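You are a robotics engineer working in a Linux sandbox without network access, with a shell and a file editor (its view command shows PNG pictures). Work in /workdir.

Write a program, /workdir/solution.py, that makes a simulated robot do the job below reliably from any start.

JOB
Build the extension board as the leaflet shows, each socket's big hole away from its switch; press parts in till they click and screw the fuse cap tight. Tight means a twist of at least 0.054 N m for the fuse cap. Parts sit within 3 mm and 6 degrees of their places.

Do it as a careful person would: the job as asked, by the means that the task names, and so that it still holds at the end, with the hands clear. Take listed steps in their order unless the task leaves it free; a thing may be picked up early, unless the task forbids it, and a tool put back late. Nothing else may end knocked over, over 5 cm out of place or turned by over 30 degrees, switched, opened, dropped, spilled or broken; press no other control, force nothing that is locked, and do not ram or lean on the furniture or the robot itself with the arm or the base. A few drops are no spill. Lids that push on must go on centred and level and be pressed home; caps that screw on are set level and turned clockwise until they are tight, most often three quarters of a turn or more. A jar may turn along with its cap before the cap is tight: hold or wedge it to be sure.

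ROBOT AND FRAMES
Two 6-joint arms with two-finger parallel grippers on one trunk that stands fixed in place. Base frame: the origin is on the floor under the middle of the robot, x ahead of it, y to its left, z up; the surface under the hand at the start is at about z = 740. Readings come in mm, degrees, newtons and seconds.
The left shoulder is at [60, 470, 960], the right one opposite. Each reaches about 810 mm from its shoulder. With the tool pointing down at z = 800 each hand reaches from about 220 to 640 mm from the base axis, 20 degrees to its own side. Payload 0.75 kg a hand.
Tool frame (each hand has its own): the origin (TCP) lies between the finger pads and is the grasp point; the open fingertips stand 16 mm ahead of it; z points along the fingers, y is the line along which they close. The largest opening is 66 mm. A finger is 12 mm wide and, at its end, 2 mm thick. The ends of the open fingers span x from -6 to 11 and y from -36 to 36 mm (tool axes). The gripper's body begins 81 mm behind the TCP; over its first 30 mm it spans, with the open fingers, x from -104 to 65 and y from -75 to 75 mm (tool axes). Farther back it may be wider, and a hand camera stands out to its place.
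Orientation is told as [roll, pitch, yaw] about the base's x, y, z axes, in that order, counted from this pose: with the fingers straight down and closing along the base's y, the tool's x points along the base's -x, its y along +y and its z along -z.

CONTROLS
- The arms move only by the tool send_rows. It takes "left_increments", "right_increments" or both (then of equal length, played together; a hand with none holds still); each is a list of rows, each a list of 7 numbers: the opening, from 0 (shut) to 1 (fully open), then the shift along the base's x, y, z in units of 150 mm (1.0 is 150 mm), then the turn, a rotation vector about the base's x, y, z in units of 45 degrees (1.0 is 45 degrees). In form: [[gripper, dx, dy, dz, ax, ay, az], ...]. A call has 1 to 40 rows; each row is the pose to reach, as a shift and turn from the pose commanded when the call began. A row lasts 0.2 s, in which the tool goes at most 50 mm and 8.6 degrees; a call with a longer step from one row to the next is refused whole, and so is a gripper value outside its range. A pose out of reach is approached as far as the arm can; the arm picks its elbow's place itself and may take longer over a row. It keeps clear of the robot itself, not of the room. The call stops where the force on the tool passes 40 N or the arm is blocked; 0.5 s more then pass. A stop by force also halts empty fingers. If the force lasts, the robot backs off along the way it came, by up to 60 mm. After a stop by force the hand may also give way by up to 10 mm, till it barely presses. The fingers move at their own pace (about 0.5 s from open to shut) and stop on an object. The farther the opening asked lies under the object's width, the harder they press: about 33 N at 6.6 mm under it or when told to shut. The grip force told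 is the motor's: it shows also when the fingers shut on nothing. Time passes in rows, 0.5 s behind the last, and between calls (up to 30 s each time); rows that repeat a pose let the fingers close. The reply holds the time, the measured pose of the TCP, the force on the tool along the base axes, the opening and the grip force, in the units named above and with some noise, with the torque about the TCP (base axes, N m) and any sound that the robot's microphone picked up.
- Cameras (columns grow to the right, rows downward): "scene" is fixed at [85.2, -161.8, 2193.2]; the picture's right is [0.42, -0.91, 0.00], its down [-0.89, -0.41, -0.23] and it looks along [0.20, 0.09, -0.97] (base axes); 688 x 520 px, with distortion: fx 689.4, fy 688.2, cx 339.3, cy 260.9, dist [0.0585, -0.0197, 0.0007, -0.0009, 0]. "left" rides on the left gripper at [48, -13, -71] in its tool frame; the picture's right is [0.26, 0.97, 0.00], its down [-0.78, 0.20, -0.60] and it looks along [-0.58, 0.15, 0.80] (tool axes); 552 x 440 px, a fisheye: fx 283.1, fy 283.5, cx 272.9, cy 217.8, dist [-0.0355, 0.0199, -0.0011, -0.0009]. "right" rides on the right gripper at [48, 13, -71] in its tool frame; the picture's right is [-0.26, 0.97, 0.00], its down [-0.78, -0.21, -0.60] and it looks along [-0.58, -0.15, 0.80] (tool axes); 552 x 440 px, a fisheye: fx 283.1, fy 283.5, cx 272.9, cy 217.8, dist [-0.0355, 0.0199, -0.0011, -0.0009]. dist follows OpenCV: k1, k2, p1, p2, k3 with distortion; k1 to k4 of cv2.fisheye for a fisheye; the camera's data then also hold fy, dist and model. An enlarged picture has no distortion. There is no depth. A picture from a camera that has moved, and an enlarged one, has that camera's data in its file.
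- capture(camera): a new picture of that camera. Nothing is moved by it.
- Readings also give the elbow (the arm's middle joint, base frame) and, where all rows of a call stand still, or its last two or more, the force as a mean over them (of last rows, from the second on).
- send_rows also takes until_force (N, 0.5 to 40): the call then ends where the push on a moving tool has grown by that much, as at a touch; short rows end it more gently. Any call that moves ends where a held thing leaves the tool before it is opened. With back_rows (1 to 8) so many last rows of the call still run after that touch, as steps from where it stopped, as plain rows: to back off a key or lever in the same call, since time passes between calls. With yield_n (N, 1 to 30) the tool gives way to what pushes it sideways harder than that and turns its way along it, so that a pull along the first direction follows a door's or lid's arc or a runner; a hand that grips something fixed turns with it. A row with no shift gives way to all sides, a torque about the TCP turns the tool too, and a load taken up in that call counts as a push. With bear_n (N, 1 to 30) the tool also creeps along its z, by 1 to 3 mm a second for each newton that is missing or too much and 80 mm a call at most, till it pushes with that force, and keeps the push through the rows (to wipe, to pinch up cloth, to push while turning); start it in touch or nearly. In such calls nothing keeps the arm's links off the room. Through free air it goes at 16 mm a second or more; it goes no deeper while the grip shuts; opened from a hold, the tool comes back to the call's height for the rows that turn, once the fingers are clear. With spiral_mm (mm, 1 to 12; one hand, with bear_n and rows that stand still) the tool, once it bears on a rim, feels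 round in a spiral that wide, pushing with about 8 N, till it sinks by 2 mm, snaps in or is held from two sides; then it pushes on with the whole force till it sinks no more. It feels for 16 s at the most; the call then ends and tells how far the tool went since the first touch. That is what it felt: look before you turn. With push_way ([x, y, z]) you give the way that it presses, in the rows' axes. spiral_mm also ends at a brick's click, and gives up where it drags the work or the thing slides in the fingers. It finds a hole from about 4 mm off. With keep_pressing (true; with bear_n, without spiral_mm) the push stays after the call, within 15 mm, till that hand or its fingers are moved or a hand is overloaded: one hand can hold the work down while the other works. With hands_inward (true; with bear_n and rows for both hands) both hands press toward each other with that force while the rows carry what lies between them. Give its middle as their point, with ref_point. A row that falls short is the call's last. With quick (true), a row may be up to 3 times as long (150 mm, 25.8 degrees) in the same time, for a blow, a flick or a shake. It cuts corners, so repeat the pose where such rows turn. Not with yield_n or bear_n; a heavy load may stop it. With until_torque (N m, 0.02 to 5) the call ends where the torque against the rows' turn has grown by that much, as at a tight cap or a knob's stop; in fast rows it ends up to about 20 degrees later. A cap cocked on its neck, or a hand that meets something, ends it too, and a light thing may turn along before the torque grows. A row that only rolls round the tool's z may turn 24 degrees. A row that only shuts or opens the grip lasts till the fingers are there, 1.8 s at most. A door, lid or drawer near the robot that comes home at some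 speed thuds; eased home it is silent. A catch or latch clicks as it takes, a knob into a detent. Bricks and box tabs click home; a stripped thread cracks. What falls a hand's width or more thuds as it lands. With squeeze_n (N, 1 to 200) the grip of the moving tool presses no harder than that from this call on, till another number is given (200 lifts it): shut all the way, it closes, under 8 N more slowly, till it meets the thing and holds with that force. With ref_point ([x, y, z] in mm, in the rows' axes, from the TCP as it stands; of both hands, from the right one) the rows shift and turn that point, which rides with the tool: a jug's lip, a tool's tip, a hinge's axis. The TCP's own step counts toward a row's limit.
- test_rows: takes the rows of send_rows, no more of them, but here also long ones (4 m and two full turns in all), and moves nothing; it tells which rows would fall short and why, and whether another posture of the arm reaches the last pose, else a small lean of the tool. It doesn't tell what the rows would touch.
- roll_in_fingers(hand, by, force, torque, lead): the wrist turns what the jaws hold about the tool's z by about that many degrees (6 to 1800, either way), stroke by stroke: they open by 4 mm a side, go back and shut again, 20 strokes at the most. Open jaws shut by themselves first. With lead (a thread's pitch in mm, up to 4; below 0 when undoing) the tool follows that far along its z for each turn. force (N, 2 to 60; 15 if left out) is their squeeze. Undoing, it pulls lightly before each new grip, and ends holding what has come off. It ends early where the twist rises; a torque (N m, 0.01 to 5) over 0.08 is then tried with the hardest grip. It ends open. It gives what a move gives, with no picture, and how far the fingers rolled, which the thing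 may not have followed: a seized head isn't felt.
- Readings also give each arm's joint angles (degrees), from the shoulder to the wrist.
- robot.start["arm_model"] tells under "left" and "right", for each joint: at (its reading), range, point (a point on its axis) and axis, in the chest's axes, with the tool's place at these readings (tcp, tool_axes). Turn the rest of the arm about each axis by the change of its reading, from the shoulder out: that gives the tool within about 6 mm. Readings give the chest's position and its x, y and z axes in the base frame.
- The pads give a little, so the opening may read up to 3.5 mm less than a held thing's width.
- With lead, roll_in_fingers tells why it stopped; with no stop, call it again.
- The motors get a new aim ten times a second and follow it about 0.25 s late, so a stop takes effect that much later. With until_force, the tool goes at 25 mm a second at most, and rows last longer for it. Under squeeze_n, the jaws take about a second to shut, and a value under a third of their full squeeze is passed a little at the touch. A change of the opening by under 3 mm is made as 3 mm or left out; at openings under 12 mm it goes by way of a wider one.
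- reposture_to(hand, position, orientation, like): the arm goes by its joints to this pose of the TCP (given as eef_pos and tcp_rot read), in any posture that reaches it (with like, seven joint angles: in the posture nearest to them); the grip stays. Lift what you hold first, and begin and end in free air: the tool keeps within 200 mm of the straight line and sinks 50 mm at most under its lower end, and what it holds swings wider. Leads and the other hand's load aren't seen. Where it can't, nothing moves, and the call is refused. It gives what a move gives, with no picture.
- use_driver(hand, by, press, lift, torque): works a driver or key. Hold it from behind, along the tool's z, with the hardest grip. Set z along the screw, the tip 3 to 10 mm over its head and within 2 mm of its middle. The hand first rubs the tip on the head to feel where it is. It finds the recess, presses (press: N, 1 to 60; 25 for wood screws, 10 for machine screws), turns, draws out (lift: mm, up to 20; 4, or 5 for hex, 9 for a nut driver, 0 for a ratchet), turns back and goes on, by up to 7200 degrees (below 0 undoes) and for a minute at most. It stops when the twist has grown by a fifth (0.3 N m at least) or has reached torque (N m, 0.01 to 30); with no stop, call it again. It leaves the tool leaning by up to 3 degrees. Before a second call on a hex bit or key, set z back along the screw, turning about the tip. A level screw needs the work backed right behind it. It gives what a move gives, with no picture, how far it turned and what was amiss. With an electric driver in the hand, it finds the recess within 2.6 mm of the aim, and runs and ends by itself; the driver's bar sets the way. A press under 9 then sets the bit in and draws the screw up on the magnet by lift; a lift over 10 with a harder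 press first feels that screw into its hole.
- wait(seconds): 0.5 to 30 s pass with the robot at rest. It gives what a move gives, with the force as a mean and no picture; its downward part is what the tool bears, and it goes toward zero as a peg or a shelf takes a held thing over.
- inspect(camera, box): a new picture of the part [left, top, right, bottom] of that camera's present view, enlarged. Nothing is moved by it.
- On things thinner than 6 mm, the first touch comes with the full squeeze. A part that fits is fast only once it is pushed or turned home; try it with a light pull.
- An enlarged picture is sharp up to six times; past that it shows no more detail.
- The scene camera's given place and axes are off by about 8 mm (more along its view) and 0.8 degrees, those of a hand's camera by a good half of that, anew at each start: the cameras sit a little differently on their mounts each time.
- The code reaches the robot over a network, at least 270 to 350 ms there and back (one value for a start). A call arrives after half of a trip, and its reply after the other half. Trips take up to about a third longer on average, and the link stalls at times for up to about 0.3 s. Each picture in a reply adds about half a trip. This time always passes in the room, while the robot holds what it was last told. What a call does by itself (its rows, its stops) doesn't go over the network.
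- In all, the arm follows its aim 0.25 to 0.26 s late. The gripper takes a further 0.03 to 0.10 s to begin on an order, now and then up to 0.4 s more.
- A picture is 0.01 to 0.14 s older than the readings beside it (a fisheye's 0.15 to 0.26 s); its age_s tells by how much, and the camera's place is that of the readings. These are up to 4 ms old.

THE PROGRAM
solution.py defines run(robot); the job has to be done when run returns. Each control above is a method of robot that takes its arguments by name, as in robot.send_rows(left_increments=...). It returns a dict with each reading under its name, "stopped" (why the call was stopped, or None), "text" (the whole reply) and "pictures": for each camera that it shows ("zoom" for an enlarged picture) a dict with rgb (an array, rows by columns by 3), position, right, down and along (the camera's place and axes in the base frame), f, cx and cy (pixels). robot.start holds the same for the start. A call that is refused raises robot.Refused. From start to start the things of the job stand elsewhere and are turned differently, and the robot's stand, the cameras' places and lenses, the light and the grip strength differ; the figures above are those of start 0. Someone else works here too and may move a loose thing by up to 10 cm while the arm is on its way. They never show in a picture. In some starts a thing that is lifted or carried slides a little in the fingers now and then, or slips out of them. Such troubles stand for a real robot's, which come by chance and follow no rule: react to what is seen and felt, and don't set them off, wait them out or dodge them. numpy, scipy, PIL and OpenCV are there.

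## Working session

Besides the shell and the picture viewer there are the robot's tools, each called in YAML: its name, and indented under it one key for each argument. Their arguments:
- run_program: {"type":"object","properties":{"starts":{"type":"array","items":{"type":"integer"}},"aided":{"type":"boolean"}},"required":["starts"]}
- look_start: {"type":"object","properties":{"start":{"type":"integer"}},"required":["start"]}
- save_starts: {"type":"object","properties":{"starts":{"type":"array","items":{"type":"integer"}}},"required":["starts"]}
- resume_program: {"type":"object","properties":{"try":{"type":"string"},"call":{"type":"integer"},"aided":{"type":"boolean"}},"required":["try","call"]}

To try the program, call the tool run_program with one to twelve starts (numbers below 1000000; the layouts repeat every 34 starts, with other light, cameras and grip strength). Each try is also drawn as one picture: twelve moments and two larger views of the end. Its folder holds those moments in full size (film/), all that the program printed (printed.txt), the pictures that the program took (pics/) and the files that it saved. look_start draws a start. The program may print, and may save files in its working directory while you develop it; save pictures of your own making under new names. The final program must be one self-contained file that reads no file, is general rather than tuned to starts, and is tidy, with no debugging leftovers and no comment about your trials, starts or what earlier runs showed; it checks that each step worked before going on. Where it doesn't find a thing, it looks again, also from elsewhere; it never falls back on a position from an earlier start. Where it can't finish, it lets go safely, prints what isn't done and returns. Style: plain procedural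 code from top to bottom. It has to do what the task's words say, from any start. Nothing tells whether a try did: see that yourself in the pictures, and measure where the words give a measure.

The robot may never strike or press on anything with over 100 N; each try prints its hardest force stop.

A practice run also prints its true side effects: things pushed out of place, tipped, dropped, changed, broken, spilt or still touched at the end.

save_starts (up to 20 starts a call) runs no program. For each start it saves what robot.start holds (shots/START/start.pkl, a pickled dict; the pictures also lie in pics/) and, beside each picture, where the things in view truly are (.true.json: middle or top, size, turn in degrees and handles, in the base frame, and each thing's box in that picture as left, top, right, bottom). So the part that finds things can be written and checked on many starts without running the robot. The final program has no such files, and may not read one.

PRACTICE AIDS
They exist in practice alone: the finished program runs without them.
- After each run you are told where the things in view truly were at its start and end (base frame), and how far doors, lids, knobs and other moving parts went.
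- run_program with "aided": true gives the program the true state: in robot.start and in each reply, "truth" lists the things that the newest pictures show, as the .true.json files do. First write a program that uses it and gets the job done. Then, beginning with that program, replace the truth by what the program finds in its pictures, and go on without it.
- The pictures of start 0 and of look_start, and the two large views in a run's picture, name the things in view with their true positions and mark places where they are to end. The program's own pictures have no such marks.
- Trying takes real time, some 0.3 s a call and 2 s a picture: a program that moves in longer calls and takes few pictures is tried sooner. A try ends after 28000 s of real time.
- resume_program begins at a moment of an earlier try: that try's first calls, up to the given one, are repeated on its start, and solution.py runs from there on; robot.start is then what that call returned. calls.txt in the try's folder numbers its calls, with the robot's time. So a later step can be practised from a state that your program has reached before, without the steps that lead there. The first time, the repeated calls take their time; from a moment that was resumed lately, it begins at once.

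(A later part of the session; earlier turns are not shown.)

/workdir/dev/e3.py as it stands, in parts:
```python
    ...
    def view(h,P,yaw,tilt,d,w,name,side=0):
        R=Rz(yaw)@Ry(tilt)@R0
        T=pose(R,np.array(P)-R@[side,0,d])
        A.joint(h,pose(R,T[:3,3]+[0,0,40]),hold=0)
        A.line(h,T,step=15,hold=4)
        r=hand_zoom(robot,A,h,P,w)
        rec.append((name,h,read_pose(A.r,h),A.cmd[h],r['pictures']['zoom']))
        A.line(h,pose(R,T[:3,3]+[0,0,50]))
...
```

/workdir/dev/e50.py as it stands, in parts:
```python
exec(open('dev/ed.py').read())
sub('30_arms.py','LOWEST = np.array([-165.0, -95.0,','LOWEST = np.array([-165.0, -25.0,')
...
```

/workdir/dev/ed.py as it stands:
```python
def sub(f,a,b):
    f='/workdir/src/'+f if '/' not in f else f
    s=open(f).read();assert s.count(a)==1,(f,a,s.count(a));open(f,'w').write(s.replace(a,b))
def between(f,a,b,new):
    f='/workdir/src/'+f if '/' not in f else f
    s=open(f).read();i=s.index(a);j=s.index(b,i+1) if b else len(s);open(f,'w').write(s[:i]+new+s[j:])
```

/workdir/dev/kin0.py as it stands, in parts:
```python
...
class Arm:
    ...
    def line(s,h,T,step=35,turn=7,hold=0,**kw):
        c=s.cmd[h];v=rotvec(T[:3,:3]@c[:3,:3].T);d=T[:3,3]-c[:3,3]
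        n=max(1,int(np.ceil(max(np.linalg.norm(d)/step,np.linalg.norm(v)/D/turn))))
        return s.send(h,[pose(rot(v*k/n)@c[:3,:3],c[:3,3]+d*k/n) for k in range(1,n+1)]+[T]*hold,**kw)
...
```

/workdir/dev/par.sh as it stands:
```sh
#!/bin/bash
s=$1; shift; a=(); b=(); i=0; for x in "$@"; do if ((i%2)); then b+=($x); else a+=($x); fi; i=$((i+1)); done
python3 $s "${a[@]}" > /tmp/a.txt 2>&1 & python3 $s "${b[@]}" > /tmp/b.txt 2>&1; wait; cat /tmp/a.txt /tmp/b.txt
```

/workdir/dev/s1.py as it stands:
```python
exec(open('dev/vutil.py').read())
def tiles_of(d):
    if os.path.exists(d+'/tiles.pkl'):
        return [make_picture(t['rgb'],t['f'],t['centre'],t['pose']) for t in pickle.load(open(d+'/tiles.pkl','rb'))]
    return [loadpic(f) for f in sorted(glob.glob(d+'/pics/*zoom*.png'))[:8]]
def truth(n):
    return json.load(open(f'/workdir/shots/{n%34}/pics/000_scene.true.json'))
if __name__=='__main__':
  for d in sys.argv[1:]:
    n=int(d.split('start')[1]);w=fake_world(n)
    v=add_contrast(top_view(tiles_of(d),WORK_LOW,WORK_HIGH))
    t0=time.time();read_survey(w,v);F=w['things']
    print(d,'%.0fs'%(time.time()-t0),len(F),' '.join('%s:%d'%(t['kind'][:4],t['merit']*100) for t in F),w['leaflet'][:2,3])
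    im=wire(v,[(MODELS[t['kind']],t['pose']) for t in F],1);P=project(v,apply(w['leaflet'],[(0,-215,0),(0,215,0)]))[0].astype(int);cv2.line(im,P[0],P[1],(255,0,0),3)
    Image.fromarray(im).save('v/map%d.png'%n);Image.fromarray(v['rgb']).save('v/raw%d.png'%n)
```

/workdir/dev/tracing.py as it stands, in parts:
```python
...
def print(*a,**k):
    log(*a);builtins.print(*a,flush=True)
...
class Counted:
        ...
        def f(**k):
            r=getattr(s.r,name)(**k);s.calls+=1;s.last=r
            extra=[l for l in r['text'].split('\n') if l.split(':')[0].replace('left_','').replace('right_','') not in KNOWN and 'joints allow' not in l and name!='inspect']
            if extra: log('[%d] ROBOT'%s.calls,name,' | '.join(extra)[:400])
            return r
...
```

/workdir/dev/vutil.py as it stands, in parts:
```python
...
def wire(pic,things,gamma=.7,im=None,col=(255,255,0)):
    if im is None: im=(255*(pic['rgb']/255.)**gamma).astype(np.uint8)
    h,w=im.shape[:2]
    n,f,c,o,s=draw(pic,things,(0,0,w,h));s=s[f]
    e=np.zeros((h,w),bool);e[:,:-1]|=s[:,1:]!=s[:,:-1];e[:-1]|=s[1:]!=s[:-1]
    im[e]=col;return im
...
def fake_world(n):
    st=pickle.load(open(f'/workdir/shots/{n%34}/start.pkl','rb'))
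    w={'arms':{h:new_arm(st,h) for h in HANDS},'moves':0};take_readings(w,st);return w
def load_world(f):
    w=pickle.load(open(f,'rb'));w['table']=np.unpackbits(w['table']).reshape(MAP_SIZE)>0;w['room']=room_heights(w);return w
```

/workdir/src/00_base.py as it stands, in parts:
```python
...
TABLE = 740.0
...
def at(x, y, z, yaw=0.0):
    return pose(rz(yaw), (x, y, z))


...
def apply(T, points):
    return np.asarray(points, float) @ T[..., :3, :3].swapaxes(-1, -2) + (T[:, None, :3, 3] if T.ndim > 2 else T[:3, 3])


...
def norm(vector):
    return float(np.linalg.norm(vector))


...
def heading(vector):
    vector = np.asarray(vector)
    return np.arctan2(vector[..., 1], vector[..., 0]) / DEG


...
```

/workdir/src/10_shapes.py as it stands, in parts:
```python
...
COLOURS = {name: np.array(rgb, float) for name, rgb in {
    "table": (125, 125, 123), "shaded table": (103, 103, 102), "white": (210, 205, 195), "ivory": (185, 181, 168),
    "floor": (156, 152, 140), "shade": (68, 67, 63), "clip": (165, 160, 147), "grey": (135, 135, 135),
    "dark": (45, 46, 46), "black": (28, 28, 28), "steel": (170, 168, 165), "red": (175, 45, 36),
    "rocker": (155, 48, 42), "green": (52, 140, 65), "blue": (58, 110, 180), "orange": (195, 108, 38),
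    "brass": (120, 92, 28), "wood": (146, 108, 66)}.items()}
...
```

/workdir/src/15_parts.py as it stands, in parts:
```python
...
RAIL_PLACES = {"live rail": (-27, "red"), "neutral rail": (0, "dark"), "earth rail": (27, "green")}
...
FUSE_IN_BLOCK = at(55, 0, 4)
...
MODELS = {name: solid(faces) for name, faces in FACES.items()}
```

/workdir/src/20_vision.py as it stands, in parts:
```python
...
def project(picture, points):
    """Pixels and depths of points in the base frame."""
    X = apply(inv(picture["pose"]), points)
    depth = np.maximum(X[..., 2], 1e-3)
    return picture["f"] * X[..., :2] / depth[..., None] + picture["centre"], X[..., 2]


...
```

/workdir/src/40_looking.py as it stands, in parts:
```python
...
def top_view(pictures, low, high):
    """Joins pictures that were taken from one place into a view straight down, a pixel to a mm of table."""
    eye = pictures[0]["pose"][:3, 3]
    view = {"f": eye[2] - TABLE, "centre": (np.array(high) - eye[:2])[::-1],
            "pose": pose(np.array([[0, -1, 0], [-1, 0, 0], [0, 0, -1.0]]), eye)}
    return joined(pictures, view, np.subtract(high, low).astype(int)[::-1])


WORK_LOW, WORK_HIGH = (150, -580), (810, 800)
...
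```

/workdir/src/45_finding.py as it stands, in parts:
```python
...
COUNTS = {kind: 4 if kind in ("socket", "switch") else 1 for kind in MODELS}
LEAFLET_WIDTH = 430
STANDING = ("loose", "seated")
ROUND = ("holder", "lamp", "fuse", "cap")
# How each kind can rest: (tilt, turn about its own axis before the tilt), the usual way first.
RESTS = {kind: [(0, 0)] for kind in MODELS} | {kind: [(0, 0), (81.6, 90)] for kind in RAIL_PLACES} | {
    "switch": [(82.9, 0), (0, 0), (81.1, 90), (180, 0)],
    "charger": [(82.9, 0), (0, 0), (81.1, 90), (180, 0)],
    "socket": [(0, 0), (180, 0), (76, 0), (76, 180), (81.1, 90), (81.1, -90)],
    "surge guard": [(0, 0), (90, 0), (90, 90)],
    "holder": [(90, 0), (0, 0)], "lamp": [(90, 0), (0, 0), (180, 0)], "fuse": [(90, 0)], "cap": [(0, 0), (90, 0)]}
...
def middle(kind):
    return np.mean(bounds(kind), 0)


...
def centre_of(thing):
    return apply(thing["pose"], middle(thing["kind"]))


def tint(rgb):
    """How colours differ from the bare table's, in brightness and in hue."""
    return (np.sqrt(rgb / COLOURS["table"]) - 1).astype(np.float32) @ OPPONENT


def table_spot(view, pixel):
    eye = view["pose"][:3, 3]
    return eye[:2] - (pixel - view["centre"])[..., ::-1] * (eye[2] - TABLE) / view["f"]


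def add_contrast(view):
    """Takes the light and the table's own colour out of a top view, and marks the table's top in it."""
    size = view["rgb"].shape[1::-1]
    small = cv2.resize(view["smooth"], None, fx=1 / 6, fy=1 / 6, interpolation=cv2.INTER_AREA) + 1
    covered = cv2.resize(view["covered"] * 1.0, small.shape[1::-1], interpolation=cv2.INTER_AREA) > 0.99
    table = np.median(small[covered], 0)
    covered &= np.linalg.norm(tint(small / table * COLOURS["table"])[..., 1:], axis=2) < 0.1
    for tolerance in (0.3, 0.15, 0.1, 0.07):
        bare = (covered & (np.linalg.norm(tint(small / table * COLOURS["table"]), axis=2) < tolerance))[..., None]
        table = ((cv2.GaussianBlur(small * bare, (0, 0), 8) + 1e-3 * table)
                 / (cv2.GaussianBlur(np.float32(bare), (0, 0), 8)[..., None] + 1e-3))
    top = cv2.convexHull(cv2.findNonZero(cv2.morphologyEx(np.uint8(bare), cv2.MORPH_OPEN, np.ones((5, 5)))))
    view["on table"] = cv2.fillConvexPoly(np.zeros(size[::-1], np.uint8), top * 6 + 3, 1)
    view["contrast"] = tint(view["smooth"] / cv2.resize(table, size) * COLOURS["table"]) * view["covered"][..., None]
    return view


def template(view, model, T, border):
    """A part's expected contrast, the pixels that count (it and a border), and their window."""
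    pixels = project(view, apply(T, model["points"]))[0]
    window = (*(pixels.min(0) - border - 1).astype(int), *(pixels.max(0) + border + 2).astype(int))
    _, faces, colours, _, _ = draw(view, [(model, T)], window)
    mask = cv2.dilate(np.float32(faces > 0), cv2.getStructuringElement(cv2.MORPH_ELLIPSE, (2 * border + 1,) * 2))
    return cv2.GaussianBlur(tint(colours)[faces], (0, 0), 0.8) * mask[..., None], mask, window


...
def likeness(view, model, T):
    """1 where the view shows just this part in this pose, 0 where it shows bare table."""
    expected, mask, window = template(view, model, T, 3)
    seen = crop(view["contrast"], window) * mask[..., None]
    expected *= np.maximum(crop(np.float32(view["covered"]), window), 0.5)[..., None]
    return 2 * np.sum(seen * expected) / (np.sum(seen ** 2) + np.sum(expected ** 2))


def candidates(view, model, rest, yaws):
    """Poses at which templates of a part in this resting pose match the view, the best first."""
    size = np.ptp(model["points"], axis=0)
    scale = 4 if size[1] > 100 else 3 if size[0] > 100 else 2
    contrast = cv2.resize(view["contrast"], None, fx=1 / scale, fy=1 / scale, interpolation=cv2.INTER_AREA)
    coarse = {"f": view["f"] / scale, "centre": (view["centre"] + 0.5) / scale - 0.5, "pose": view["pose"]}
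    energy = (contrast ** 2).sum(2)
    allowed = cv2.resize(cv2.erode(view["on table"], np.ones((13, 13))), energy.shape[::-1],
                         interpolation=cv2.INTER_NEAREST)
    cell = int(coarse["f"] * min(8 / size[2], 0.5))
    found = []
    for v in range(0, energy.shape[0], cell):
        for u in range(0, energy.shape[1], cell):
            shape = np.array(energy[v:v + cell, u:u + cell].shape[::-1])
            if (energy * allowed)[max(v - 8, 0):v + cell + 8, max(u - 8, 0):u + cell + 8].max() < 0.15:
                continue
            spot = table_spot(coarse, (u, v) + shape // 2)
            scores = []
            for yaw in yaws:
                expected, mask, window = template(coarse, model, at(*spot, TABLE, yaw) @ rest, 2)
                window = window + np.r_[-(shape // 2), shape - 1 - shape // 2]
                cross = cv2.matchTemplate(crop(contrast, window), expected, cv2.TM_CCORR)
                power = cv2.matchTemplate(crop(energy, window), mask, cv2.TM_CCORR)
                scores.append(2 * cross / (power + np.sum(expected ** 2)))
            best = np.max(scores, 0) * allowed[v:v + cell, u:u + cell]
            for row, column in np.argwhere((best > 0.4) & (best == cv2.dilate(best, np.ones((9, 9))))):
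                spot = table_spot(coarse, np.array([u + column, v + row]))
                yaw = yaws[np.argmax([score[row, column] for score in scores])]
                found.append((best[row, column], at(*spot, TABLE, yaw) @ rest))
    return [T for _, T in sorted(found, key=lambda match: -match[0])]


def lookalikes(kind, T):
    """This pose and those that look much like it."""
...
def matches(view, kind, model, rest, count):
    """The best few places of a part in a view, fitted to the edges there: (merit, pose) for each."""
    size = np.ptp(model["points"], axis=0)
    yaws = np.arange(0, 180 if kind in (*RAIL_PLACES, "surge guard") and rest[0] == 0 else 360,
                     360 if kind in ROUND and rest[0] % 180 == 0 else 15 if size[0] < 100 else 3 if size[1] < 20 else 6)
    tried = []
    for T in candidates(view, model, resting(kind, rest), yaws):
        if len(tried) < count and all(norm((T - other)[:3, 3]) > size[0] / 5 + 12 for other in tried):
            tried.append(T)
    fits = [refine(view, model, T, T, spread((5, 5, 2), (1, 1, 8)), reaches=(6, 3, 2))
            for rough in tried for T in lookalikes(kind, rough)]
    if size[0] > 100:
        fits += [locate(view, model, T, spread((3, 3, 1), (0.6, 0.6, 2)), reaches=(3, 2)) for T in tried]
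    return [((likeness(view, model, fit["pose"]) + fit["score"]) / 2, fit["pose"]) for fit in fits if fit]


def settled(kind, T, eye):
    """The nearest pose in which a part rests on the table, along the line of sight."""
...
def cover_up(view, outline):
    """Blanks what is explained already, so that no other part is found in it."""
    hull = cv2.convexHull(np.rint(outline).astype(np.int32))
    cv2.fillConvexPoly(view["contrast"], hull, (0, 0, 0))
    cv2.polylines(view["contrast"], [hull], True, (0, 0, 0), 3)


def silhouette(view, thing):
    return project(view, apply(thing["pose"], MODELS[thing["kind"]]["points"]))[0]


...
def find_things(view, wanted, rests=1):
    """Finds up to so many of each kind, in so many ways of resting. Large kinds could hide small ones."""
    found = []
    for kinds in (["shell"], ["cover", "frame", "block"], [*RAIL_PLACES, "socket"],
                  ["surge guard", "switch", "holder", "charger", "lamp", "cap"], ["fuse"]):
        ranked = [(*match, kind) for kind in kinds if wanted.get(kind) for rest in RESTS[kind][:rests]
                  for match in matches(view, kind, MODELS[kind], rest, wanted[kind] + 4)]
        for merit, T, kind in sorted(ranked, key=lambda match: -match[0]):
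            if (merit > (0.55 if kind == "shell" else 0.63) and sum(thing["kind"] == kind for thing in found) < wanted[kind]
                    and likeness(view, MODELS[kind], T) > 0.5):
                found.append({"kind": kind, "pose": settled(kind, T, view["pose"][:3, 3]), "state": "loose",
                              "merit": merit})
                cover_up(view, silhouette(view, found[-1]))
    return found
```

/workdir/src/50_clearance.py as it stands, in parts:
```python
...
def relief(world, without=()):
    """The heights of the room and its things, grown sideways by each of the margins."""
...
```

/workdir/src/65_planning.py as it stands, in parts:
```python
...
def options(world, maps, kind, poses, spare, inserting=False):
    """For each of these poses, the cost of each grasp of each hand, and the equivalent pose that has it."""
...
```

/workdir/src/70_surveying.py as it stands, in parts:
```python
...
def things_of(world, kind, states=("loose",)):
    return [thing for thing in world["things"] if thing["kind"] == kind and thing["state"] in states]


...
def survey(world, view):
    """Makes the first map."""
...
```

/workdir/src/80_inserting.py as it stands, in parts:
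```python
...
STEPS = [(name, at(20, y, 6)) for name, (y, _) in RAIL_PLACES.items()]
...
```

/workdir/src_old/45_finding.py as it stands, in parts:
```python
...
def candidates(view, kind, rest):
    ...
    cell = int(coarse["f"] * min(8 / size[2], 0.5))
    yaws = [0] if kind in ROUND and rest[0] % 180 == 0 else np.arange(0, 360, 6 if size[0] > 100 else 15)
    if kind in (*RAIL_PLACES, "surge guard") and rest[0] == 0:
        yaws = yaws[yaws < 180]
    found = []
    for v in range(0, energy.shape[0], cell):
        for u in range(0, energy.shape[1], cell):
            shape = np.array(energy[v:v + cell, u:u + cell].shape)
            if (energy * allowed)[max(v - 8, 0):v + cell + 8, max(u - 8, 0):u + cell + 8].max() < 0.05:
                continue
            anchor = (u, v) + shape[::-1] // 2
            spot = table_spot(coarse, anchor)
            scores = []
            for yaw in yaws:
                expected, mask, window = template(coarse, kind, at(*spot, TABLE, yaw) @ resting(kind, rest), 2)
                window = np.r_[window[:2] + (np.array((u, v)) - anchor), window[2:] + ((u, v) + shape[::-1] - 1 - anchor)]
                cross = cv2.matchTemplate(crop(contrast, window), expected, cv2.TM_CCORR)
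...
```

View /workdir/v/a.png

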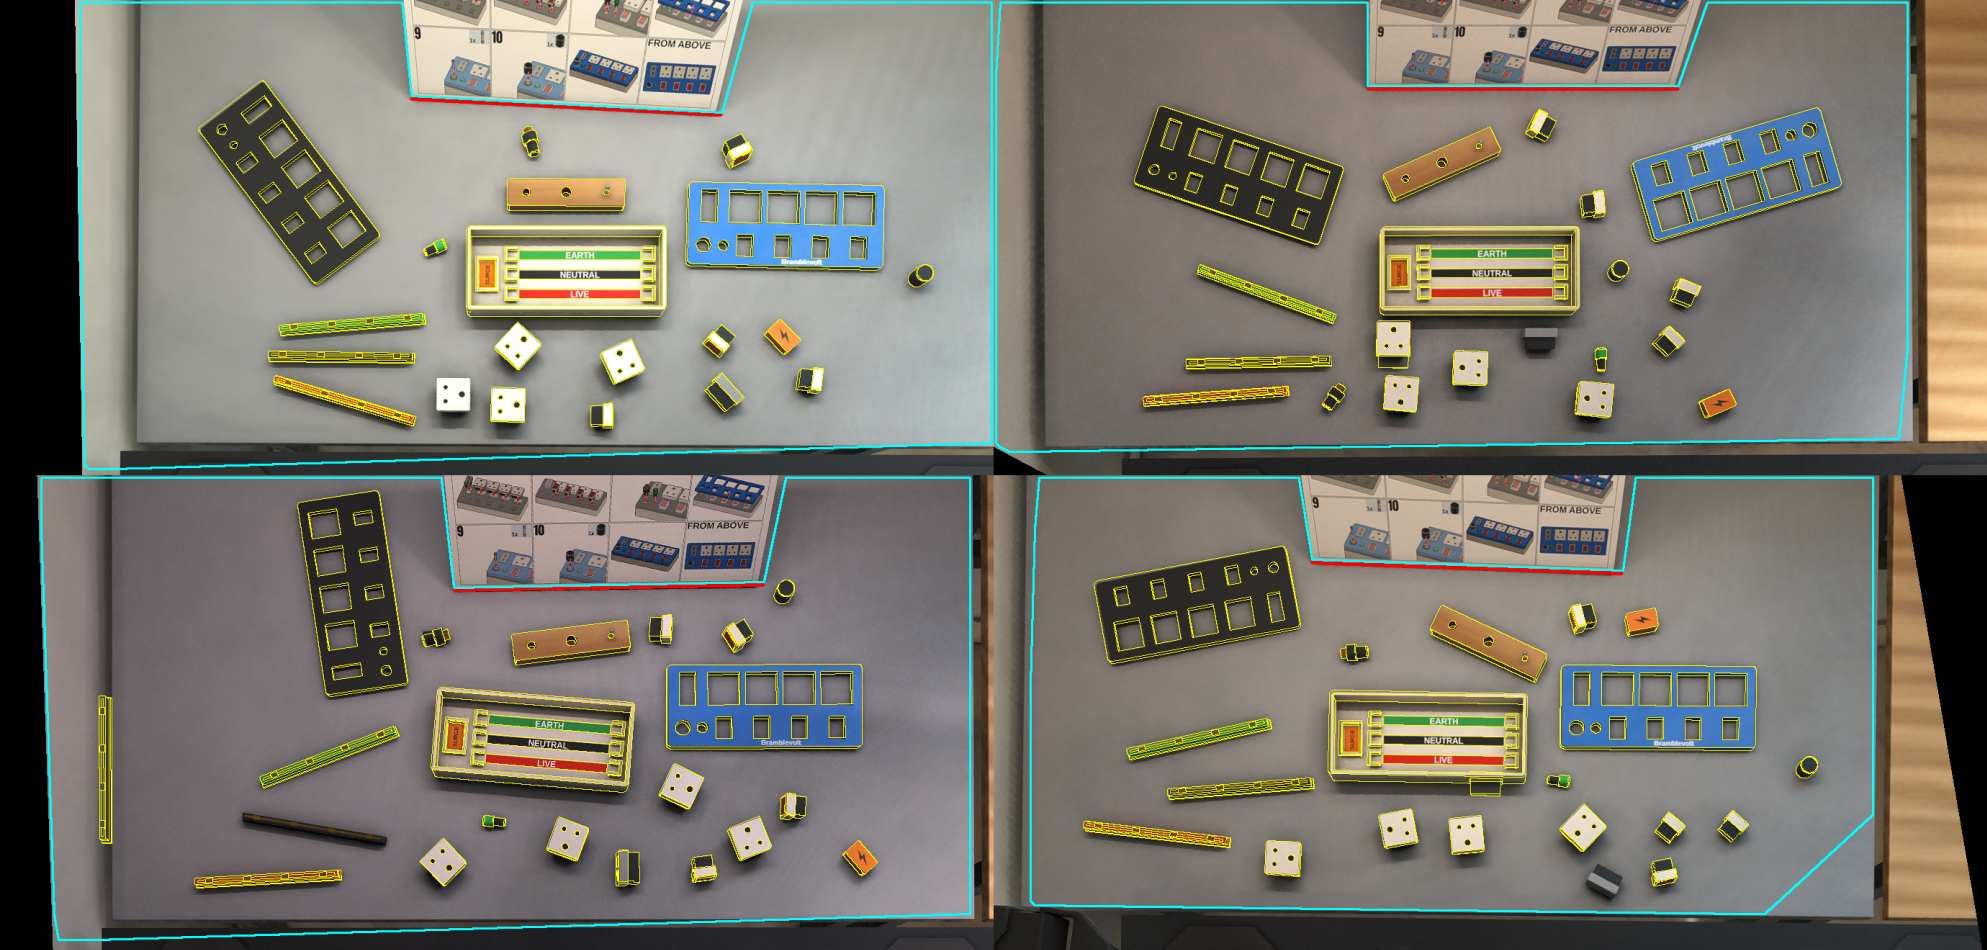

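```bash
cd /workdir && cat > dev/t52.py <<'EOF'
exec(open('dev/s1.py').read().split("if __name__")[0])
for n,kind,xy in ((7,'socket',(264,183)),(18,'charger',(344,46)),(20,'neutral rail',(325,348)),(22,'charger',(245,-41))):
    d='runs/049_start%d'%n;w=fake_world(n)
    v=add_contrast(top_view(tiles_of(d),WORK_LOW,WORK_HIGH))
    _m=matches;_c=candidates
    def candidates(view,model,rest,yaws):
        r=_c(view,model,rest,yaws)
        if model is MODELS[kind]: print(' cands',[(apply(T,middle(kind))[:2].round().tolist(),round(likeness(view,model,T),2)) for T in r[:14]])
        return r
    def matches(view,k,model,rest,count):
        r=_m(view,k,model,rest,count)
        if k==kind:
            for m,T in sorted(r,key=lambda m:-m[0])[:8]+[x for x in r if norm(apply(x[1],middle(k))[:2]-xy)<35]: print('   ',round(m,2),round(likeness(view,model,T),2),apply(T,middle(k)).round(),round(heading(T[:3,1])))
        return r
    print(n,kind,xy);survey(w,v);matches=_m;candidates=_c
EOF
python3 dev/t52.py
```

```text
7 socket (264, 183)
 cands [([324.0, 84.0], np.float32(0.73)), ([242.0, 98.0], np.float32(0.6)), ([302.0, -62.0], np.float32(0.77)), ([266.0, 168.0], np.float32(0.59)), ([256.0, 170.0], np.float32(0.56)), ([306.0, -84.0], np.float32(0.46)), ([318.0, -54.0], np.float32(0.43)), ([238.0, 76.0], np.float32(0.35)), ([182.0, 640.0], np.float32(0.36)), ([278.0, 170.0], np.float32(0.44)), ([168.0, 646.0], np.float32(0.36))]
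    0.92 0.86 [324.  81. 754.] -43
    0.91 0.88 [244.  94. 754.] -91
    0.89 0.87 [303. -61. 754.] 24
    0.73 0.68 [302. -61. 754.] 115
    0.72 0.68 [303. -60. 754.] -66
    0.71 0.66 [323.  80. 754.] -134
    0.69 0.66 [323.  81. 755.] 46
    0.68 0.68 [243.  95. 754.] -1
    0.46 0.65 [266. 165. 754.] -137
    0.31 0.44 [265. 165. 754.] -57
    0.23 0.36 [266. 166. 754.] 44
    0.27 0.42 [268. 168. 754.] 131
18 charger (344, 46)
 cands [([381.0, 744.0], np.float32(0.89)), ([363.0, 744.0], np.float32(0.89)), ([315.0, 744.0], np.float32(0.9)), ([302.0, 744.0], np.float32(0.9)), ([312.0, 250.0], np.float32(0.89)), ([367.0, 198.0], np.float32(0.9)), ([462.0, 744.0], np.float32(0.89)), ([447.0, 744.0], np.float32(0.89)), ([429.0, 744.0], np.float32(0.89)), ([485.0, 744.0], np.float32(0.88)), ([409.0, 744.0], np.float32(0.89)), ([499.0, 744.0], np.float32(0.89)), ([367.0, 28.0], np.float32(0.89)), ([367.0, 82.0], np.float32(0.91))]
    0.71 0.86 [312. 245. 750.] 90
    0.71 0.86 [367. 203. 750.] 89
    0.62 0.88 [380. 742. 751.] -179
    0.61 0.9 [316. 742. 751.] 178
    0.61 0.89 [363. 742. 751.] -178
    0.48 0.61 [299. 246. 750.] -88
    0.48 0.67 [380. 729. 750.] 0
    0.48 0.67 [355. 200. 751.] -92
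20 neutral rail (325, 348)
 cands [([416.0, 343.0], np.float32(0.91)), ([704.0, 652.0], np.float32(0.85)), ([398.0, 652.0], np.float32(0.85)), ([362.0, 652.0], np.float32(0.85)), ([245.0, 424.0], np.float32(0.82)), ([620.0, 652.0], np.float32(0.85)), ([533.0, 652.0], np.float32(0.84)), ([317.0, 364.0], np.float32(0.88)), ([179.0, 496.0], np.float32(0.83)), ([176.0, 556.0], np.float32(0.83)), ([179.0, 358.0], np.float32(0.83)), ([179.0, 382.0], np.float32(0.83)), ([371.0, 88.0], np.float32(0.81)), ([371.0, 79.0], np.float32(0.82))]
    0.79 0.91 [417. 342. 748.] -159
    0.76 0.91 [418. 342. 748.] -159
    0.66 0.82 [248. 426. 748.] -177
    0.66 0.84 [247. 434. 748.] -177
    0.64 0.85 [399. 651. 748.] 90
    0.6 0.85 [619. 651. 748.] 90
    0.6 0.84 [619. 651. 748.] 90
    0.6 0.85 [703. 651. 748.] 90
22 charger (245, -41)
 cands [([379.0, 300.0], np.float32(0.81)), ([378.0, 119.0], np.float32(0.84)), ([564.0, 298.0], np.float32(0.87)), ([291.0, 233.0], np.float32(0.84)), ([279.0, 141.0], np.float32(0.87)), ([378.0, 183.0], np.float32(0.81)), ([379.0, 247.0], np.float32(0.82)), ([378.0, 149.0], np.float32(0.82)), ([243.0, -45.0], np.float32(0.77)), ([247.0, 396.0], np.float32(0.86)), ([315.0, -227.0], np.float32(0.87)), ([313.0, -141.0], np.float32(0.87)), ([213.0, -41.0], np.float32(0.8)), ([293.0, -9.0], np.float32(0.75))]
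    0.7 0.81 [378. 116. 751.] 89
    0.68 0.77 [380. 302. 751.] 88
    0.66 0.79 [293. 231. 751.] 102
    0.64 0.83 [277. 140. 751.] 93
    0.57 0.87 [563. 299. 751.] 93
    0.41 0.56 [367. 302. 751.] -90
    0.41 0.53 [280. 229. 751.] -79
    0.38 0.54 [365. 121. 751.] -89
```

```bash
cd /workdir && cp -r src src_049 && cat > dev/e51.py <<'EOF'
exec(open('dev/ed.py').read())
sub('45_finding.py','''def table_spot(view, pixel):''','''def detail(contrast, scale=1):
    """Keeps what is sharp: soft shadows drop out."""
    return contrast - cv2.GaussianBlur(contrast, (0, 0), SOFT / scale)


def table_spot(view, pixel):''')
sub('45_finding.py','LEAFLET_WIDTH = 430\n','LEAFLET_WIDTH = 430\nSOFT = 6.0\n')
sub('45_finding.py','''    view["contrast"] = tint(view["smooth"] / cv2.resize(table, size) * COLOURS["table"]) * view["covered"][..., None]
''','''    contrast = tint(view["smooth"] / cv2.resize(table, size) * COLOURS["table"]) * view["covered"][..., None]
    view["contrast"] = detail(contrast) * view["covered"][..., None]
''')
sub('45_finding.py','def template(view, model, T, border):','def template(view, model, T, border, scale=1):')
sub('45_finding.py','''    return cv2.GaussianBlur(tint(colours)[faces], (0, 0), 0.8) * mask[..., None], mask, window''','''    expected = tint(colours)[faces] * (faces > 0)[..., None]
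    expected = cv2.GaussianBlur(expected, (0, 0), 0.8) - cv2.GaussianBlur(expected, (0, 0), SOFT / scale, borderType=cv2.BORDER_CONSTANT)
    return expected * mask[..., None], mask, window''')
sub('45_finding.py','template(coarse, model, at(*spot, TABLE, yaw) @ rest, 2)','template(coarse, model, at(*spot, TABLE, yaw) @ rest, 2, scale)')
sub('45_finding.py','.max() < 0.15:','.max() < 0.03:')
EOF
python3 dev/e51.py && cat > dev/s5.py <<'EOF'
exec(open('dev/s1.py').read().split("if __name__")[0])
NAMES={'board shell':'shell','grid frame':'frame','socket module':'socket','switch module':'switch','charging module':'charger','pilot lamp':'lamp'}
SOFT=float(os.environ.get('SOFT',SOFT))
_m=matches
for d in sys.argv[1:]:
    n=int(d.split('start')[1]);w=fake_world(n);ALL=[]
    def matches(view,k,model,rest,count):
        r=_m(view,k,model,rest,count)
        ALL.extend((k,m,likeness(view,model,T),apply(T,middle(k))[:2],T) for m,T in r);return r
    v=add_contrast(top_view(tiles_of(d),WORK_LOW,WORK_HIGH))
    t0=time.time();survey(w,v);F=w['things']
    tr=truth(n)['things'];res=[]
    for t in tr:
        k=NAMES.get(t['name'],t['name']);c=[centre_of(f)[:2]-t['centre'][:2] for f in F if f['kind']==k]
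        if k in MODELS: res.append((k,np.array(t['centre'][:2]),min(c,key=norm) if c else np.array([999,999.])))
    E=np.array([r[2] for r in res]);m=np.median(E,0);ok=np.linalg.norm(E-m,axis=1)<15
    A=np.c_[np.array([r[1] for r in res]),np.ones(len(res))];E=E-A@np.linalg.lstsq(A[ok],E[ok],rcond=None)[0]
    false=sorted([(m,k,l) for k,m,l,c,T in ALL if all(norm(c-centre_of(f)[:2])>25 for f in F)],reverse=True)[:2]
    lk=lambda t:max([l for k,m,l,c,T in ALL if m==t['merit']])
    print(d[5:],'%.0fs'%(time.time()-t0),len(F),'weak:',' '.join('%s:%d/%d'%(t['kind'][:4],t['merit']*100,lk(t)*100) for t in sorted(F,key=lambda t:t['merit'])[:3]),'| false:',' '.join('%s:%d/%d'%(k[:4],m*100,l*100) for m,k,l in false),'BAD:',[(r[0],e.round().tolist()) for r,e in zip(res,E) if norm(e)>4],flush=True)
    im=wire(v,[(MODELS[t['kind']],t['pose']) for t in F],1);P=project(v,apply(w['leaflet'],[(0,-215,0),(0,215,0)]))[0].astype(int);cv2.line(im,P[0],P[1],(255,0,0),3)
    cv2.drawContours(im,cv2.findContours(v['on table'],cv2.RETR_LIST,cv2.CHAIN_APPROX_SIMPLE)[0],-1,(0,255,255),2)
    Image.fromarray(im).save('v/map%d.png'%n)
EOF
dev/par.sh dev/s5.py runs/049_start{7,18,20,22,12,19}
```

```text
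049_start7 30s 18 weak: live:67/62 char:69/61 bloc:72/63 | false: fram:56/50 fram:56/50 BAD: [('frame', [1007.0, 1015.0]), ('socket', [-14.0, -74.0])]
049_start20 21s 19 weak: hold:64/54 lamp:67/63 live:73/62 | false: fram:61/42 fram:61/42 BAD: [('frame', [1007.0, 984.0])]
049_start12 24s 18 weak: bloc:68/58 char:71/66 live:72/60 | false: surg:61/49 surg:60/49 BAD: [('frame', [992.0, 993.0])]
049_start18 20s 17 weak: live:64/63 bloc:70/61 eart:73/56 | false: char:62/67 cap:58/55 BAD: [('frame', [1006.0, 997.0]), ('switch', [-66.0, 22.0]), ('charger', [1004.0, 1001.0])]
049_start22 22s 19 weak: hold:68/61 shel:69/65 neut:72/74 | false: fram:59/47 fram:59/47 BAD: [('frame', [996.0, 1017.0])]
049_start19 23s 18 weak: shel:69/68 bloc:73/64 swit:74/72 | false: surg:61/50 char:59/55 BAD: [('frame', [1038.0, 1008.0])]
```

```bash
cd /workdir && cp src_049/45_finding.py src/45_finding.py && cat > dev/e52.py <<'EOF'
exec(open('dev/ed.py').read())
sub('45_finding.py','''def table_spot(view, pixel):''','''def sharpened(contrast):
    """Weakens what has soft edges, as shadows have."""
    return contrast - SOFT * cv2.GaussianBlur(contrast, (0, 0), 3, borderType=cv2.BORDER_CONSTANT)


def table_spot(view, pixel):''')
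sub('45_finding.py','LEAFLET_WIDTH = 430\n','LEAFLET_WIDTH = 430\nSOFT = 0.7\n')
sub('45_finding.py','''    contrast = cv2.resize(view["contrast"], None, fx=1 / scale, fy=1 / scale, interpolation=cv2.INTER_AREA)
''','''    contrast = sharpened(cv2.resize(view["contrast"], None, fx=1 / scale, fy=1 / scale, interpolation=cv2.INTER_AREA))
''')
sub('45_finding.py','''                window = window + np.r_[''','''                expected = sharpened(expected) * mask[..., None]
                window = window + np.r_[''')
sub('45_finding.py','.max() < 0.15:','.max() < 0.05:')
sub('45_finding.py','(best > 0.4)','(best > 0.3)')
sub('45_finding.py','size[0] / 5 + 12 for','size[0] / 5 + 4 for')
sub('45_finding.py','wanted[kind] + 4)]','wanted[kind] + 9)]')
EOF
python3 dev/e52.py && python3 - <<'EOF'
s=open('/workdir/dev/s5.py').read()
s=s.replace("'%s:%d/%d'%(t['kind'][:4],t['merit']*100,lk(t)*100)","'%s:%d/%d'%(t['kind'][:4],lk(t)*100,(2*t['merit']-lk(t))*100)").replace("(k[:4],m*100,l*100)","(k[:4],l*100,(2*m-l)*100)")
s=s.replace("""        r=_m(view,k,model,rest,count)
""","""        r=_m(view,k,model,rest,count);LAST.append((k,r))
""").replace("ALL=[]","ALL=[];LAST=[]")
s=s.replace("    print(d[5:],","""    rank=max((min(i for k,r in LAST if k==t['kind'] for i,(m,T) in enumerate(r) if m==t['merit'])//len(lookalikes(t['kind'],t['pose']))-COUNTS[t['kind']]+1,t['kind']) for t in F if t['kind'] not in ('shell','frame','cover','block',*RAIL_PLACES))
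    print(d[9:],rank,""")
open('/workdir/dev/s5.py','w').write(s)
EOF
dev/par.sh dev/s5.py runs/049_* runs/01[01]_*
```

```text
start10 (0, 'switch') 33s 20 weak: shel:69/84 lamp:92/69 sock:86/78 | false: cap:88/54 cap:86/53 BAD: []
start15 (0, 'switch') 35s 20 weak: shel:71/83 fram:97/62 lamp:90/71 | false: char:79/57 char:82/52 BAD: []
start18 (7, 'charger') 29s 20 weak: shel:66/82 live:88/66 char:88/69 | false: char:88/63 char:86/56 BAD: []
start20 (2, 'charger') 41s 20 weak: shel:65/84 hold:93/58 lamp:88/70 | false: fram:86/56 char:83/59 BAD: []
start22 (0, 'switch') 43s 20 weak: shel:67/73 neut:93/70 lamp:92/75 | false: neut:83/58 char:78/60 BAD: []
start5 (0, 'switch') 42s 20 weak: shel:64/85 live:85/68 fram:95/68 | false: char:87/59 char:91/55 BAD: []
start0 (1, 'charger') 30s 20 weak: shel:72/74 live:86/72 char:91/76 | false: cove:80/63 char:86/57 BAD: []
start1 (0, 'switch') 32s 20 weak: shel:67/81 live:86/71 char:91/67 | false: char:70/68 cap:91/46 BAD: []
start14 (3, 'switch') 34s 20 weak: shel:71/75 hold:94/60 live:88/69 | false: swit:92/74 cap:92/55 BAD: [('switch', [29.0, 75.0])]
start25 (0, 'switch') 39s 20 weak: hold:91/37 shel:73/72 fram:96/56 | false: char:93/40 cap:92/40 BAD: []
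start32 (0, 'switch') 39s 20 weak: shel:68/72 hold:94/55 swit:87/66 | false: char:81/55 char:82/52 BAD: []
start8 (0, 'switch') 36s 20 weak: shel:65/85 live:82/81 char:90/74 | false: char:87/65 char:87/64 BAD: []
start12 (1, 'charger') 30s 20 weak: shel:66/84 char:89/75 fram:95/70 | false: char:82/60 char:82/59 BAD: []
start16 (0, 'switch') 33s 20 weak: shel:68/84 fram:96/70 neut:94/74 | false: cap:88/52 cap:87/47 BAD: []
start19 (1, 'charger') 32s 20 weak: shel:67/67 swit:89/73 swit:91/76 | false: eart:78/53 eart:77/54 BAD: []
start21 (0, 'switch') 40s 20 weak: shel:74/83 fram:97/61 eart:79/84 | false: char:88/54 eart:75/66 BAD: []
start3 (1, 'cap') 37s 20 weak: shel:71/83 fram:97/62 live:88/76 | false: cap:93/52 eart:79/59 BAD: []
start7 (1, 'socket') 49s 20 weak: shel:69/81 fram:96/61 live:86/72 | false: char:83/54 eart:76/57 BAD: []
start17 (1, 'holder') 48s 20 weak: fram:94/38 shel:69/66 live:86/60 | false: cap:91/45 char:86/45 BAD: [('live rail', [1.0, 5.0]), ('frame', [-3.0, -4.0])]
start11 (0, 'switch') 35s 20 weak: shel:68/79 fram:95/58 live:83/76 | false: char:79/61 char:79/60 BAD: []
start24 (0, 'switch') 33s 20 weak: shel:70/71 bloc:91/71 live:88/82 | false: fram:88/62 fram:88/60 BAD: []
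start31 (0, 'switch') 34s 20 weak: shel:68/78 char:90/72 neut:91/74 | false: char:82/58 char:82/57 BAD: []
start4 (0, 'surge guard') 30s 19 weak: shel:76/83 eart:92/74 live:89/83 | false: char:74/57 char:75/55 BAD: [('switch', [66.0, -78.0])]
start9 (0, 'switch') 35s 20 weak: shel:75/83 char:95/78 eart:91/83 | false: cap:91/52 char:74/65 BAD: []
```

View /workdir/v/map14.png

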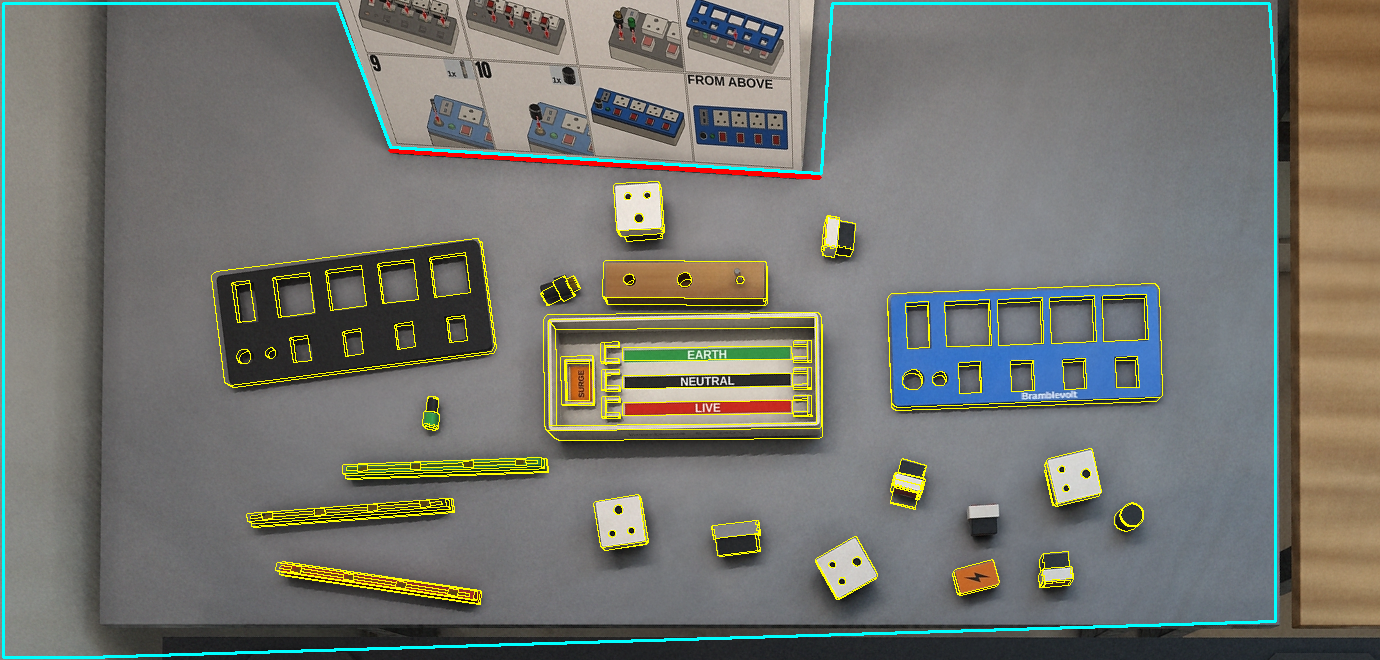

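```bash
cd /workdir && cat > dev/e53.py <<'EOF'
exec(open('dev/ed.py').read())
between('45_finding.py','''        ranked = [(*match, kind) for kind in kinds''',None,'''        ranked = [(merit, T, kind, likeness(view, MODELS[kind], T))
                  for kind in kinds if wanted.get(kind) for rest in RESTS[kind][:rests]
                  for merit, T in matches(view, kind, MODELS[kind], rest, wanted[kind] + 11)]
        for merit, T, kind, whole in sorted(ranked, key=lambda match: -match[0]):
            lacking = sum(thing["kind"] == kind for thing in found) < wanted[kind]
            if lacking and merit > (0.55 if kind == "shell" else 0.63) and likeness(view, MODELS[kind], T) > whole - 0.1:
                found.append({"kind": kind, "pose": settled(kind, T, view["pose"][:3, 3]), "state": "loose",
                              "merit": merit})
                cover_up(view, silhouette(view, found[-1]))
    return found


''')
sub('45_finding.py','contrast - SOFT * cv2','contrast - 0.7 * cv2')
sub('45_finding.py','SOFT = 0.7\n','')
s=open('dev/s5.py').read().replace("SOFT=float(os.environ.get('SOFT',SOFT))\n","")
s+="    pickle.dump({**{k:x for k,x in w.items() if k not in('room','table')},'table':np.packbits(w['table'])},open('v/w%d.pkl'%n,'wb'))\n"
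open('dev/s5.py','w').write(s)
EOF
python3 dev/e53.py; dev/par.sh dev/s5.py runs/049_* runs/01[01]_* | grep -v "20 weak.*BAD: \[\]"; cat > dev/t53.py <<'EOF'
exec(open('dev/vutil.py').read())
for f in sys.argv[1:]:
    w=load_world(f);out=[]
    b=things_of(w,'block')[0];w['things'].append({'kind':'fuse','pose':b['pose']@FUSE_IN_BLOCK,'state':'loose','block':b})
    loose=[t for t in w['things'] if t['kind'] not in('shell','block')]
    now={id(t):options(w,relief(w,[t]),t['kind'],[t['pose']],5)[0].min() for t in loose}
    base=list(w['things'])
    for t in loose:
        last=max(i for i,(k,p) in enumerate(STEPS) if k==t['kind'])
        w['things']=[x for x in base if x is t or x['kind'] not in [k for k,p in STEPS[:last] if k!=t['kind']]]+[{'kind':k,'pose':w['board']['pose']@p,'state':'seated'} for k,p in STEPS[:last]]
        later=options(w,relief(w,[t]),t['kind'],[t['pose']],5)[0].min()
        if later>3.5: out.append('%s(%d,%d) %.1f->%.1f'%(t['kind'],*centre_of(t)[:2],now[id(t)],later))
    print(f,*out)
EOF
dev/par.sh dev/t53.py v/w*.pkl
```

```text
start14 (3, 'switch') 61s 20 weak: shel:71/75 hold:94/60 live:88/69 | false: cap:93/52 cap:92/50 BAD: [('switch', [-11.0, 3.0])]
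start17 (1, 'holder') 81s 20 weak: fram:94/38 shel:69/66 live:86/60 | false: cap:91/45 char:86/45 BAD: [('live rail', [1.0, 5.0]), ('frame', [-3.0, -4.0])]
start4 (0, 'surge guard') 42s 19 weak: shel:76/83 eart:92/74 live:89/83 | false: char:74/57 char:75/55 BAD: [('switch', [66.0, -78.0])]
Still running in the background as job /tmp/bash_jobs.1000/4d5ca6e3bd4d (pid 8948).
```

```bash
cd /workdir && awk '/===== 0 live/,/===== 1/' runs/049_start22/log.txt | cut -c1-170 | head -22; echo; awk '/===== 0 live/,/===== 1/' runs/049_start20/log.txt | cut -c1-150 | grep -v corners | head -64
```

```text
[64] ===== 0 live rail 
[64] plan live rail left True 0.6 7.7 [310.47 571.12 740.  ] [412.57 175.59 746.  ] tilts [10, 10] 
[67] look live rail [(0.85)] [ 0.19  6.46 -0.37 -0.11  0.    0.17] #24
[70] at grasp [ 0.35 -0.    0.2   0.02 -0.15 -0.16] [ 1.1 -0.1  2.7] 
[71] ROBOT send_rows stopped in row 1 (left hand): the force on the tool passed its limit at 40 N (the readings are from after the stop); the commanded pose is now the me
Setback: the left arm was stopped: stopped in row 1 (left hand): the force on the tool passed its limit at 40 N (the readings are from after the stop); the commanded pose
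[83] found {} [] #25
[83] found {} [] 
[83] plan live rail left True 0.6 7.7 [310.47 571.12 740.  ] [412.57 175.59 746.  ] tilts [10, 10] 
[85] look live rail [(0.86)] [-0.29  6.4  -0.19 -0.18  0.33 -0.39] #26
[89] at grasp [-0.73 -0.29 -0.04 -0.18  0.04  0.32] [0.1 0.1 2.5] 
[90] shut 6.9 7.7 [-1.23 -0.16  0.17 -0.18  0.14  0.3 ] [-2.9 -1.5 10.9] 
[92] in hand live rail [0.3  0.8  0.74] [ 0.2   0.27  0.56  1.01 -0.1   0.15] #27
[95] in hand live rail [0.83 0.77 0.69] [ 0.2   0.27  0.56  1.01 -0.1   0.15] #28
[95] board 0.78 [ 0.06 -0.4   0.09  0.24 -0.03  0.06] #29
CHECKPOINT above0 95
[95] corners [ 2.24  2.   47.86 29.44] [21. 22. -7. -1.] [12. 12. -4. -3.] [41. 39. 16. 18.] 
[100] in hand live rail [0.69 0.82 0.73] [ 0.83  0.22 -0.57  0.06  0.56  0.14] #30
[100] board 0.94 [-0.19  0.2  -0.01 -0.15 -0.08 -0.2 ] #31
[101] above [-1  1] [ -2.36  -2.43  -2.47 -22.64  -2.04  -0.01] 
[104] dipped [ -2.15  -3.26   3.88 -22.85  -2.     0.05] [-1.8  1.4  4.4] 
[105] stage [  0.9   -1.04   5.12 -22.66  -2.03  -0.22] [ 6.8 -5.3 -2.5] 

[63] ===== 0 live rail 
[63] plan live rail left True 3.6 7.7 [248.53 426.16 740.  ] [408.14  41.16 746.  ] tilts [10, 10] 
[66] look live rail [(0.81)] [-0.77 -0.45  2.37  0.11  0.14  0.26] #23
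[69] at grasp [-1.05  0.38 -0.03 -0.04  0.17  0.11] [-1.  -0.7  2.8] 
[70] shut 6.8 7.7 [-0.38  0.63 -0.33 -0.03 -0.02 -0.13] [ 0.5 -0.7  7. ] 
[72] in hand live rail [0.35 0.75 0.59] [-2.08 -0.51  0.85  0.47  0.01  0.14] #24
[75] in hand live rail [0.78 0.72 0.65] [-2.08 -0.51  0.85  0.47  0.01  0.14] #25
[75] board 0.72 [ 0.06  0.25  0.56 -0.11  0.07  0.16] #26
CHECKPOINT above0 75
[80] in hand live rail [0.49 0.66 0.62] [-2.57 -0.22  1.12  0.58 -0.44  0.2 ] #27
[80] board 0.91 [-0.63 -0.67 -0.39  0.4  -0.11  0.01] #28
[81] above [ 1 -1] [-2.26 -2.5  -3.68 23.09  1.92 -0.06] 
[84] dipped [-2.44 -2.34  3.22 23.1   1.82 -0.1 ] [-1.2  0.9  5.3] 
[85] stage [ 1.43 -1.48  4.84 22.88  2.04 -0.1 ] [-4.6  9.3  4.3] 
[86] stage [ 3.08 -2.89  1.21 23.22 -0.48  0.23] [ 4.2 -6.3 -1.3] 
[87] stage [ 2.6   0.33  0.16 23.62 -0.5  -0.22] [ 4.  -4.2 -2.2] 
[92] in hand live rail [0.76 0.76 0.71] [-2.55  0.07  1.48 -0.46 -0.46  0.41] #29
[92] board 0.9 [-0.84 -0.69 -0.28  0.29 -0.27  0.07] #30
[92] in? 12.7 [ 1.37  1.89  8.88 24.46 -0.87 -0.34] 
[98] in hand live rail [0.77 0.73 0.69] [-2.55  0.07  1.48 -0.46 -0.46  0.41] #31
[98] board 0.91 [ 0.15 -2.   -0.13 -0.08  0.09 -0.11] #32
[99] above [-1 -1] [-2.37 -2.1  -2.26 23.06 -2.08 -0.05] 
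[100] dipped [-0.78 -2.3   3.79 22.9  -1.86 -0.1 ] [-1.   1.3  1.6] 
[101] stage [ 1.23 -3.05  1.92 23.11 -2.11 -0.2 ] [ 3.6 -7.  -3.9] 
[102] stage [ 3.47 -3.84  1.72 23.47  0.04 -0.62] [-3.7  5.5  4.5] 
[103] stage [ 3.35 -0.54  1.72 23.1   0.05  0.16] [ 5.7 -7.1 -2. ] 
[104] stage [ 3.09  0.84  3.3  11.76  0.02 -0.47] [-4.3  5.8  3.8] 
[105] stage [ 1.38  1.78  4.26  0.14 -0.14 -0.27] [-5.   5.1  2.7] 
[106] stage [ 0.31  1.08  4.05 -0.26 -0.05 -0.27] [-7.9  8.9  4. ] 
[111] in hand live rail [0.51 0.75 0.69] [-2.25 -0.05  0.9  -0.52  0.7   0.51] #33
[111] board 0.88 [-1.31 -3.66  0.62 -0.29  0.01 -0.51] #34
[111] in? 4.6 [-5.36  0.72  2.38 -0.1   1.3   0.07] 
[117] in hand live rail [0.68 0.72 0.67] [-2.04 -0.41  0.45  0.48  0.43  0.35] #35
[117] board 0.91 [-1.12 -0.49 -0.15 -0.02  0.02 -0.11] #36
[119] above [-1 -1] [-3.43 -3.03 -2.97 22.8  -2.13 -0.31] 
[121] dipped [-2.   -3.25  3.75 22.82 -2.02 -0.3 ] [-1.6  1.1  4.7] 
[122] stage [ 1.79 -2.77  4.03 23.03 -1.91 -0.27] [ 3.7 -7.6 -2.6] 
[123] stage [ 3.54 -4.76  2.44 23.09 -0.36  0.74] [-5.3  7.9  7.6] 
[124] stage [ 4.41 -1.63  3.33 22.97 -0.29  0.94] [ 4.9 -6.6 -2.6] 
[125] stage [ 4.14  0.98  4.44 11.19 -0.18  0.41] [-6.3  8.5  7.7] 
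[126] stage [ 1.55  1.16  3.53 -0.3  -0.42  0.61] [-7.2  8.9  7.3] 
[127] stage [-0.57  0.69  3.55 -0.72 -0.43  0.8 ] [-5.1  6.8  7.9] 
[132] in hand live rail [0.19 0.73 0.74] [-3.16 -0.03  1.99 -0.26 -1.98  0.1 ] #37
[132] board 0.86 [-1.19 -5.41  0.46 -0.2  -0.01 -0.25] #38
[132] in? 7.3 [-4.04  3.09  2.71 -0.13 -2.64  1.31] 
[138] in hand live rail [0.47 0.73 0.66] [-2.12 -0.14  1.03  0.18 -0.6  -0.19] #39
[138] board 0.87 [-0.27 -0.88 -0.4   0.37  0.15  0.24] #40
[139] above [ 1 -1] [-2.53 -1.95 -2.93 22.77  1.76 -0.37] 
[142] dipped [-2.37 -4.06  3.05 22.77  1.49  0.67] [-1.7  3.1  5.3] 
[143] stage [-0.35 -5.85  4.55 22.66  1.73  0.78] [-3.8 10.   4.8] 
[144] stage [ 1.3  -5.22  1.58 22.94 -0.18  0.62] [ 2.1 -3.1  1.4] 
[145] stage [ 1.13 -4.98  1.22 23.11 -0.55  0.85] [ 4.7 -3.5  0.1] 
[146] stage [ 1.26 -1.42  3.39 11.37 -0.4   0.41] [-4.6 10.2  8.9] 
[147] stage [ 1.27 -0.54  2.24 -0.1  -0.85  0.24] [-6.8 11.4 10.2] 
[152] in hand live rail [0.59 0.81 0.75] [-2.26  0.04  1.44 -0.11 -1.1  -0.28] #41
[152] board 0.89 [-0.21 -4.09  0.24 -0.33 -0.    0.04] #42
[152] in? 4.6 [-3.18  1.28  2.62 -0.05 -1.12  0.41] 
Setback: the live rail doesn't go in.
[157] in hand live rail [0.56 0.59 0.48] [-1.65 -0.11  0.92 -0.18 -0.29 -0.01] #43
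[159] put down [ 1.74  0.18  0.47 -0.17 -0.28 -0.03] [ 0.6  0.  11.8] 
[170] found {} [] #44
[170] found {} [] 
[170] plan live rail left True 0.5 7.7 [342.17 299.69 740.  ] [402.79  23.53 746.53] tilts [5, 5] 
[173] look live rail [(0.85)] [-1.95 -1.73  0.98  0.49  0.23 -1.02] #45
```

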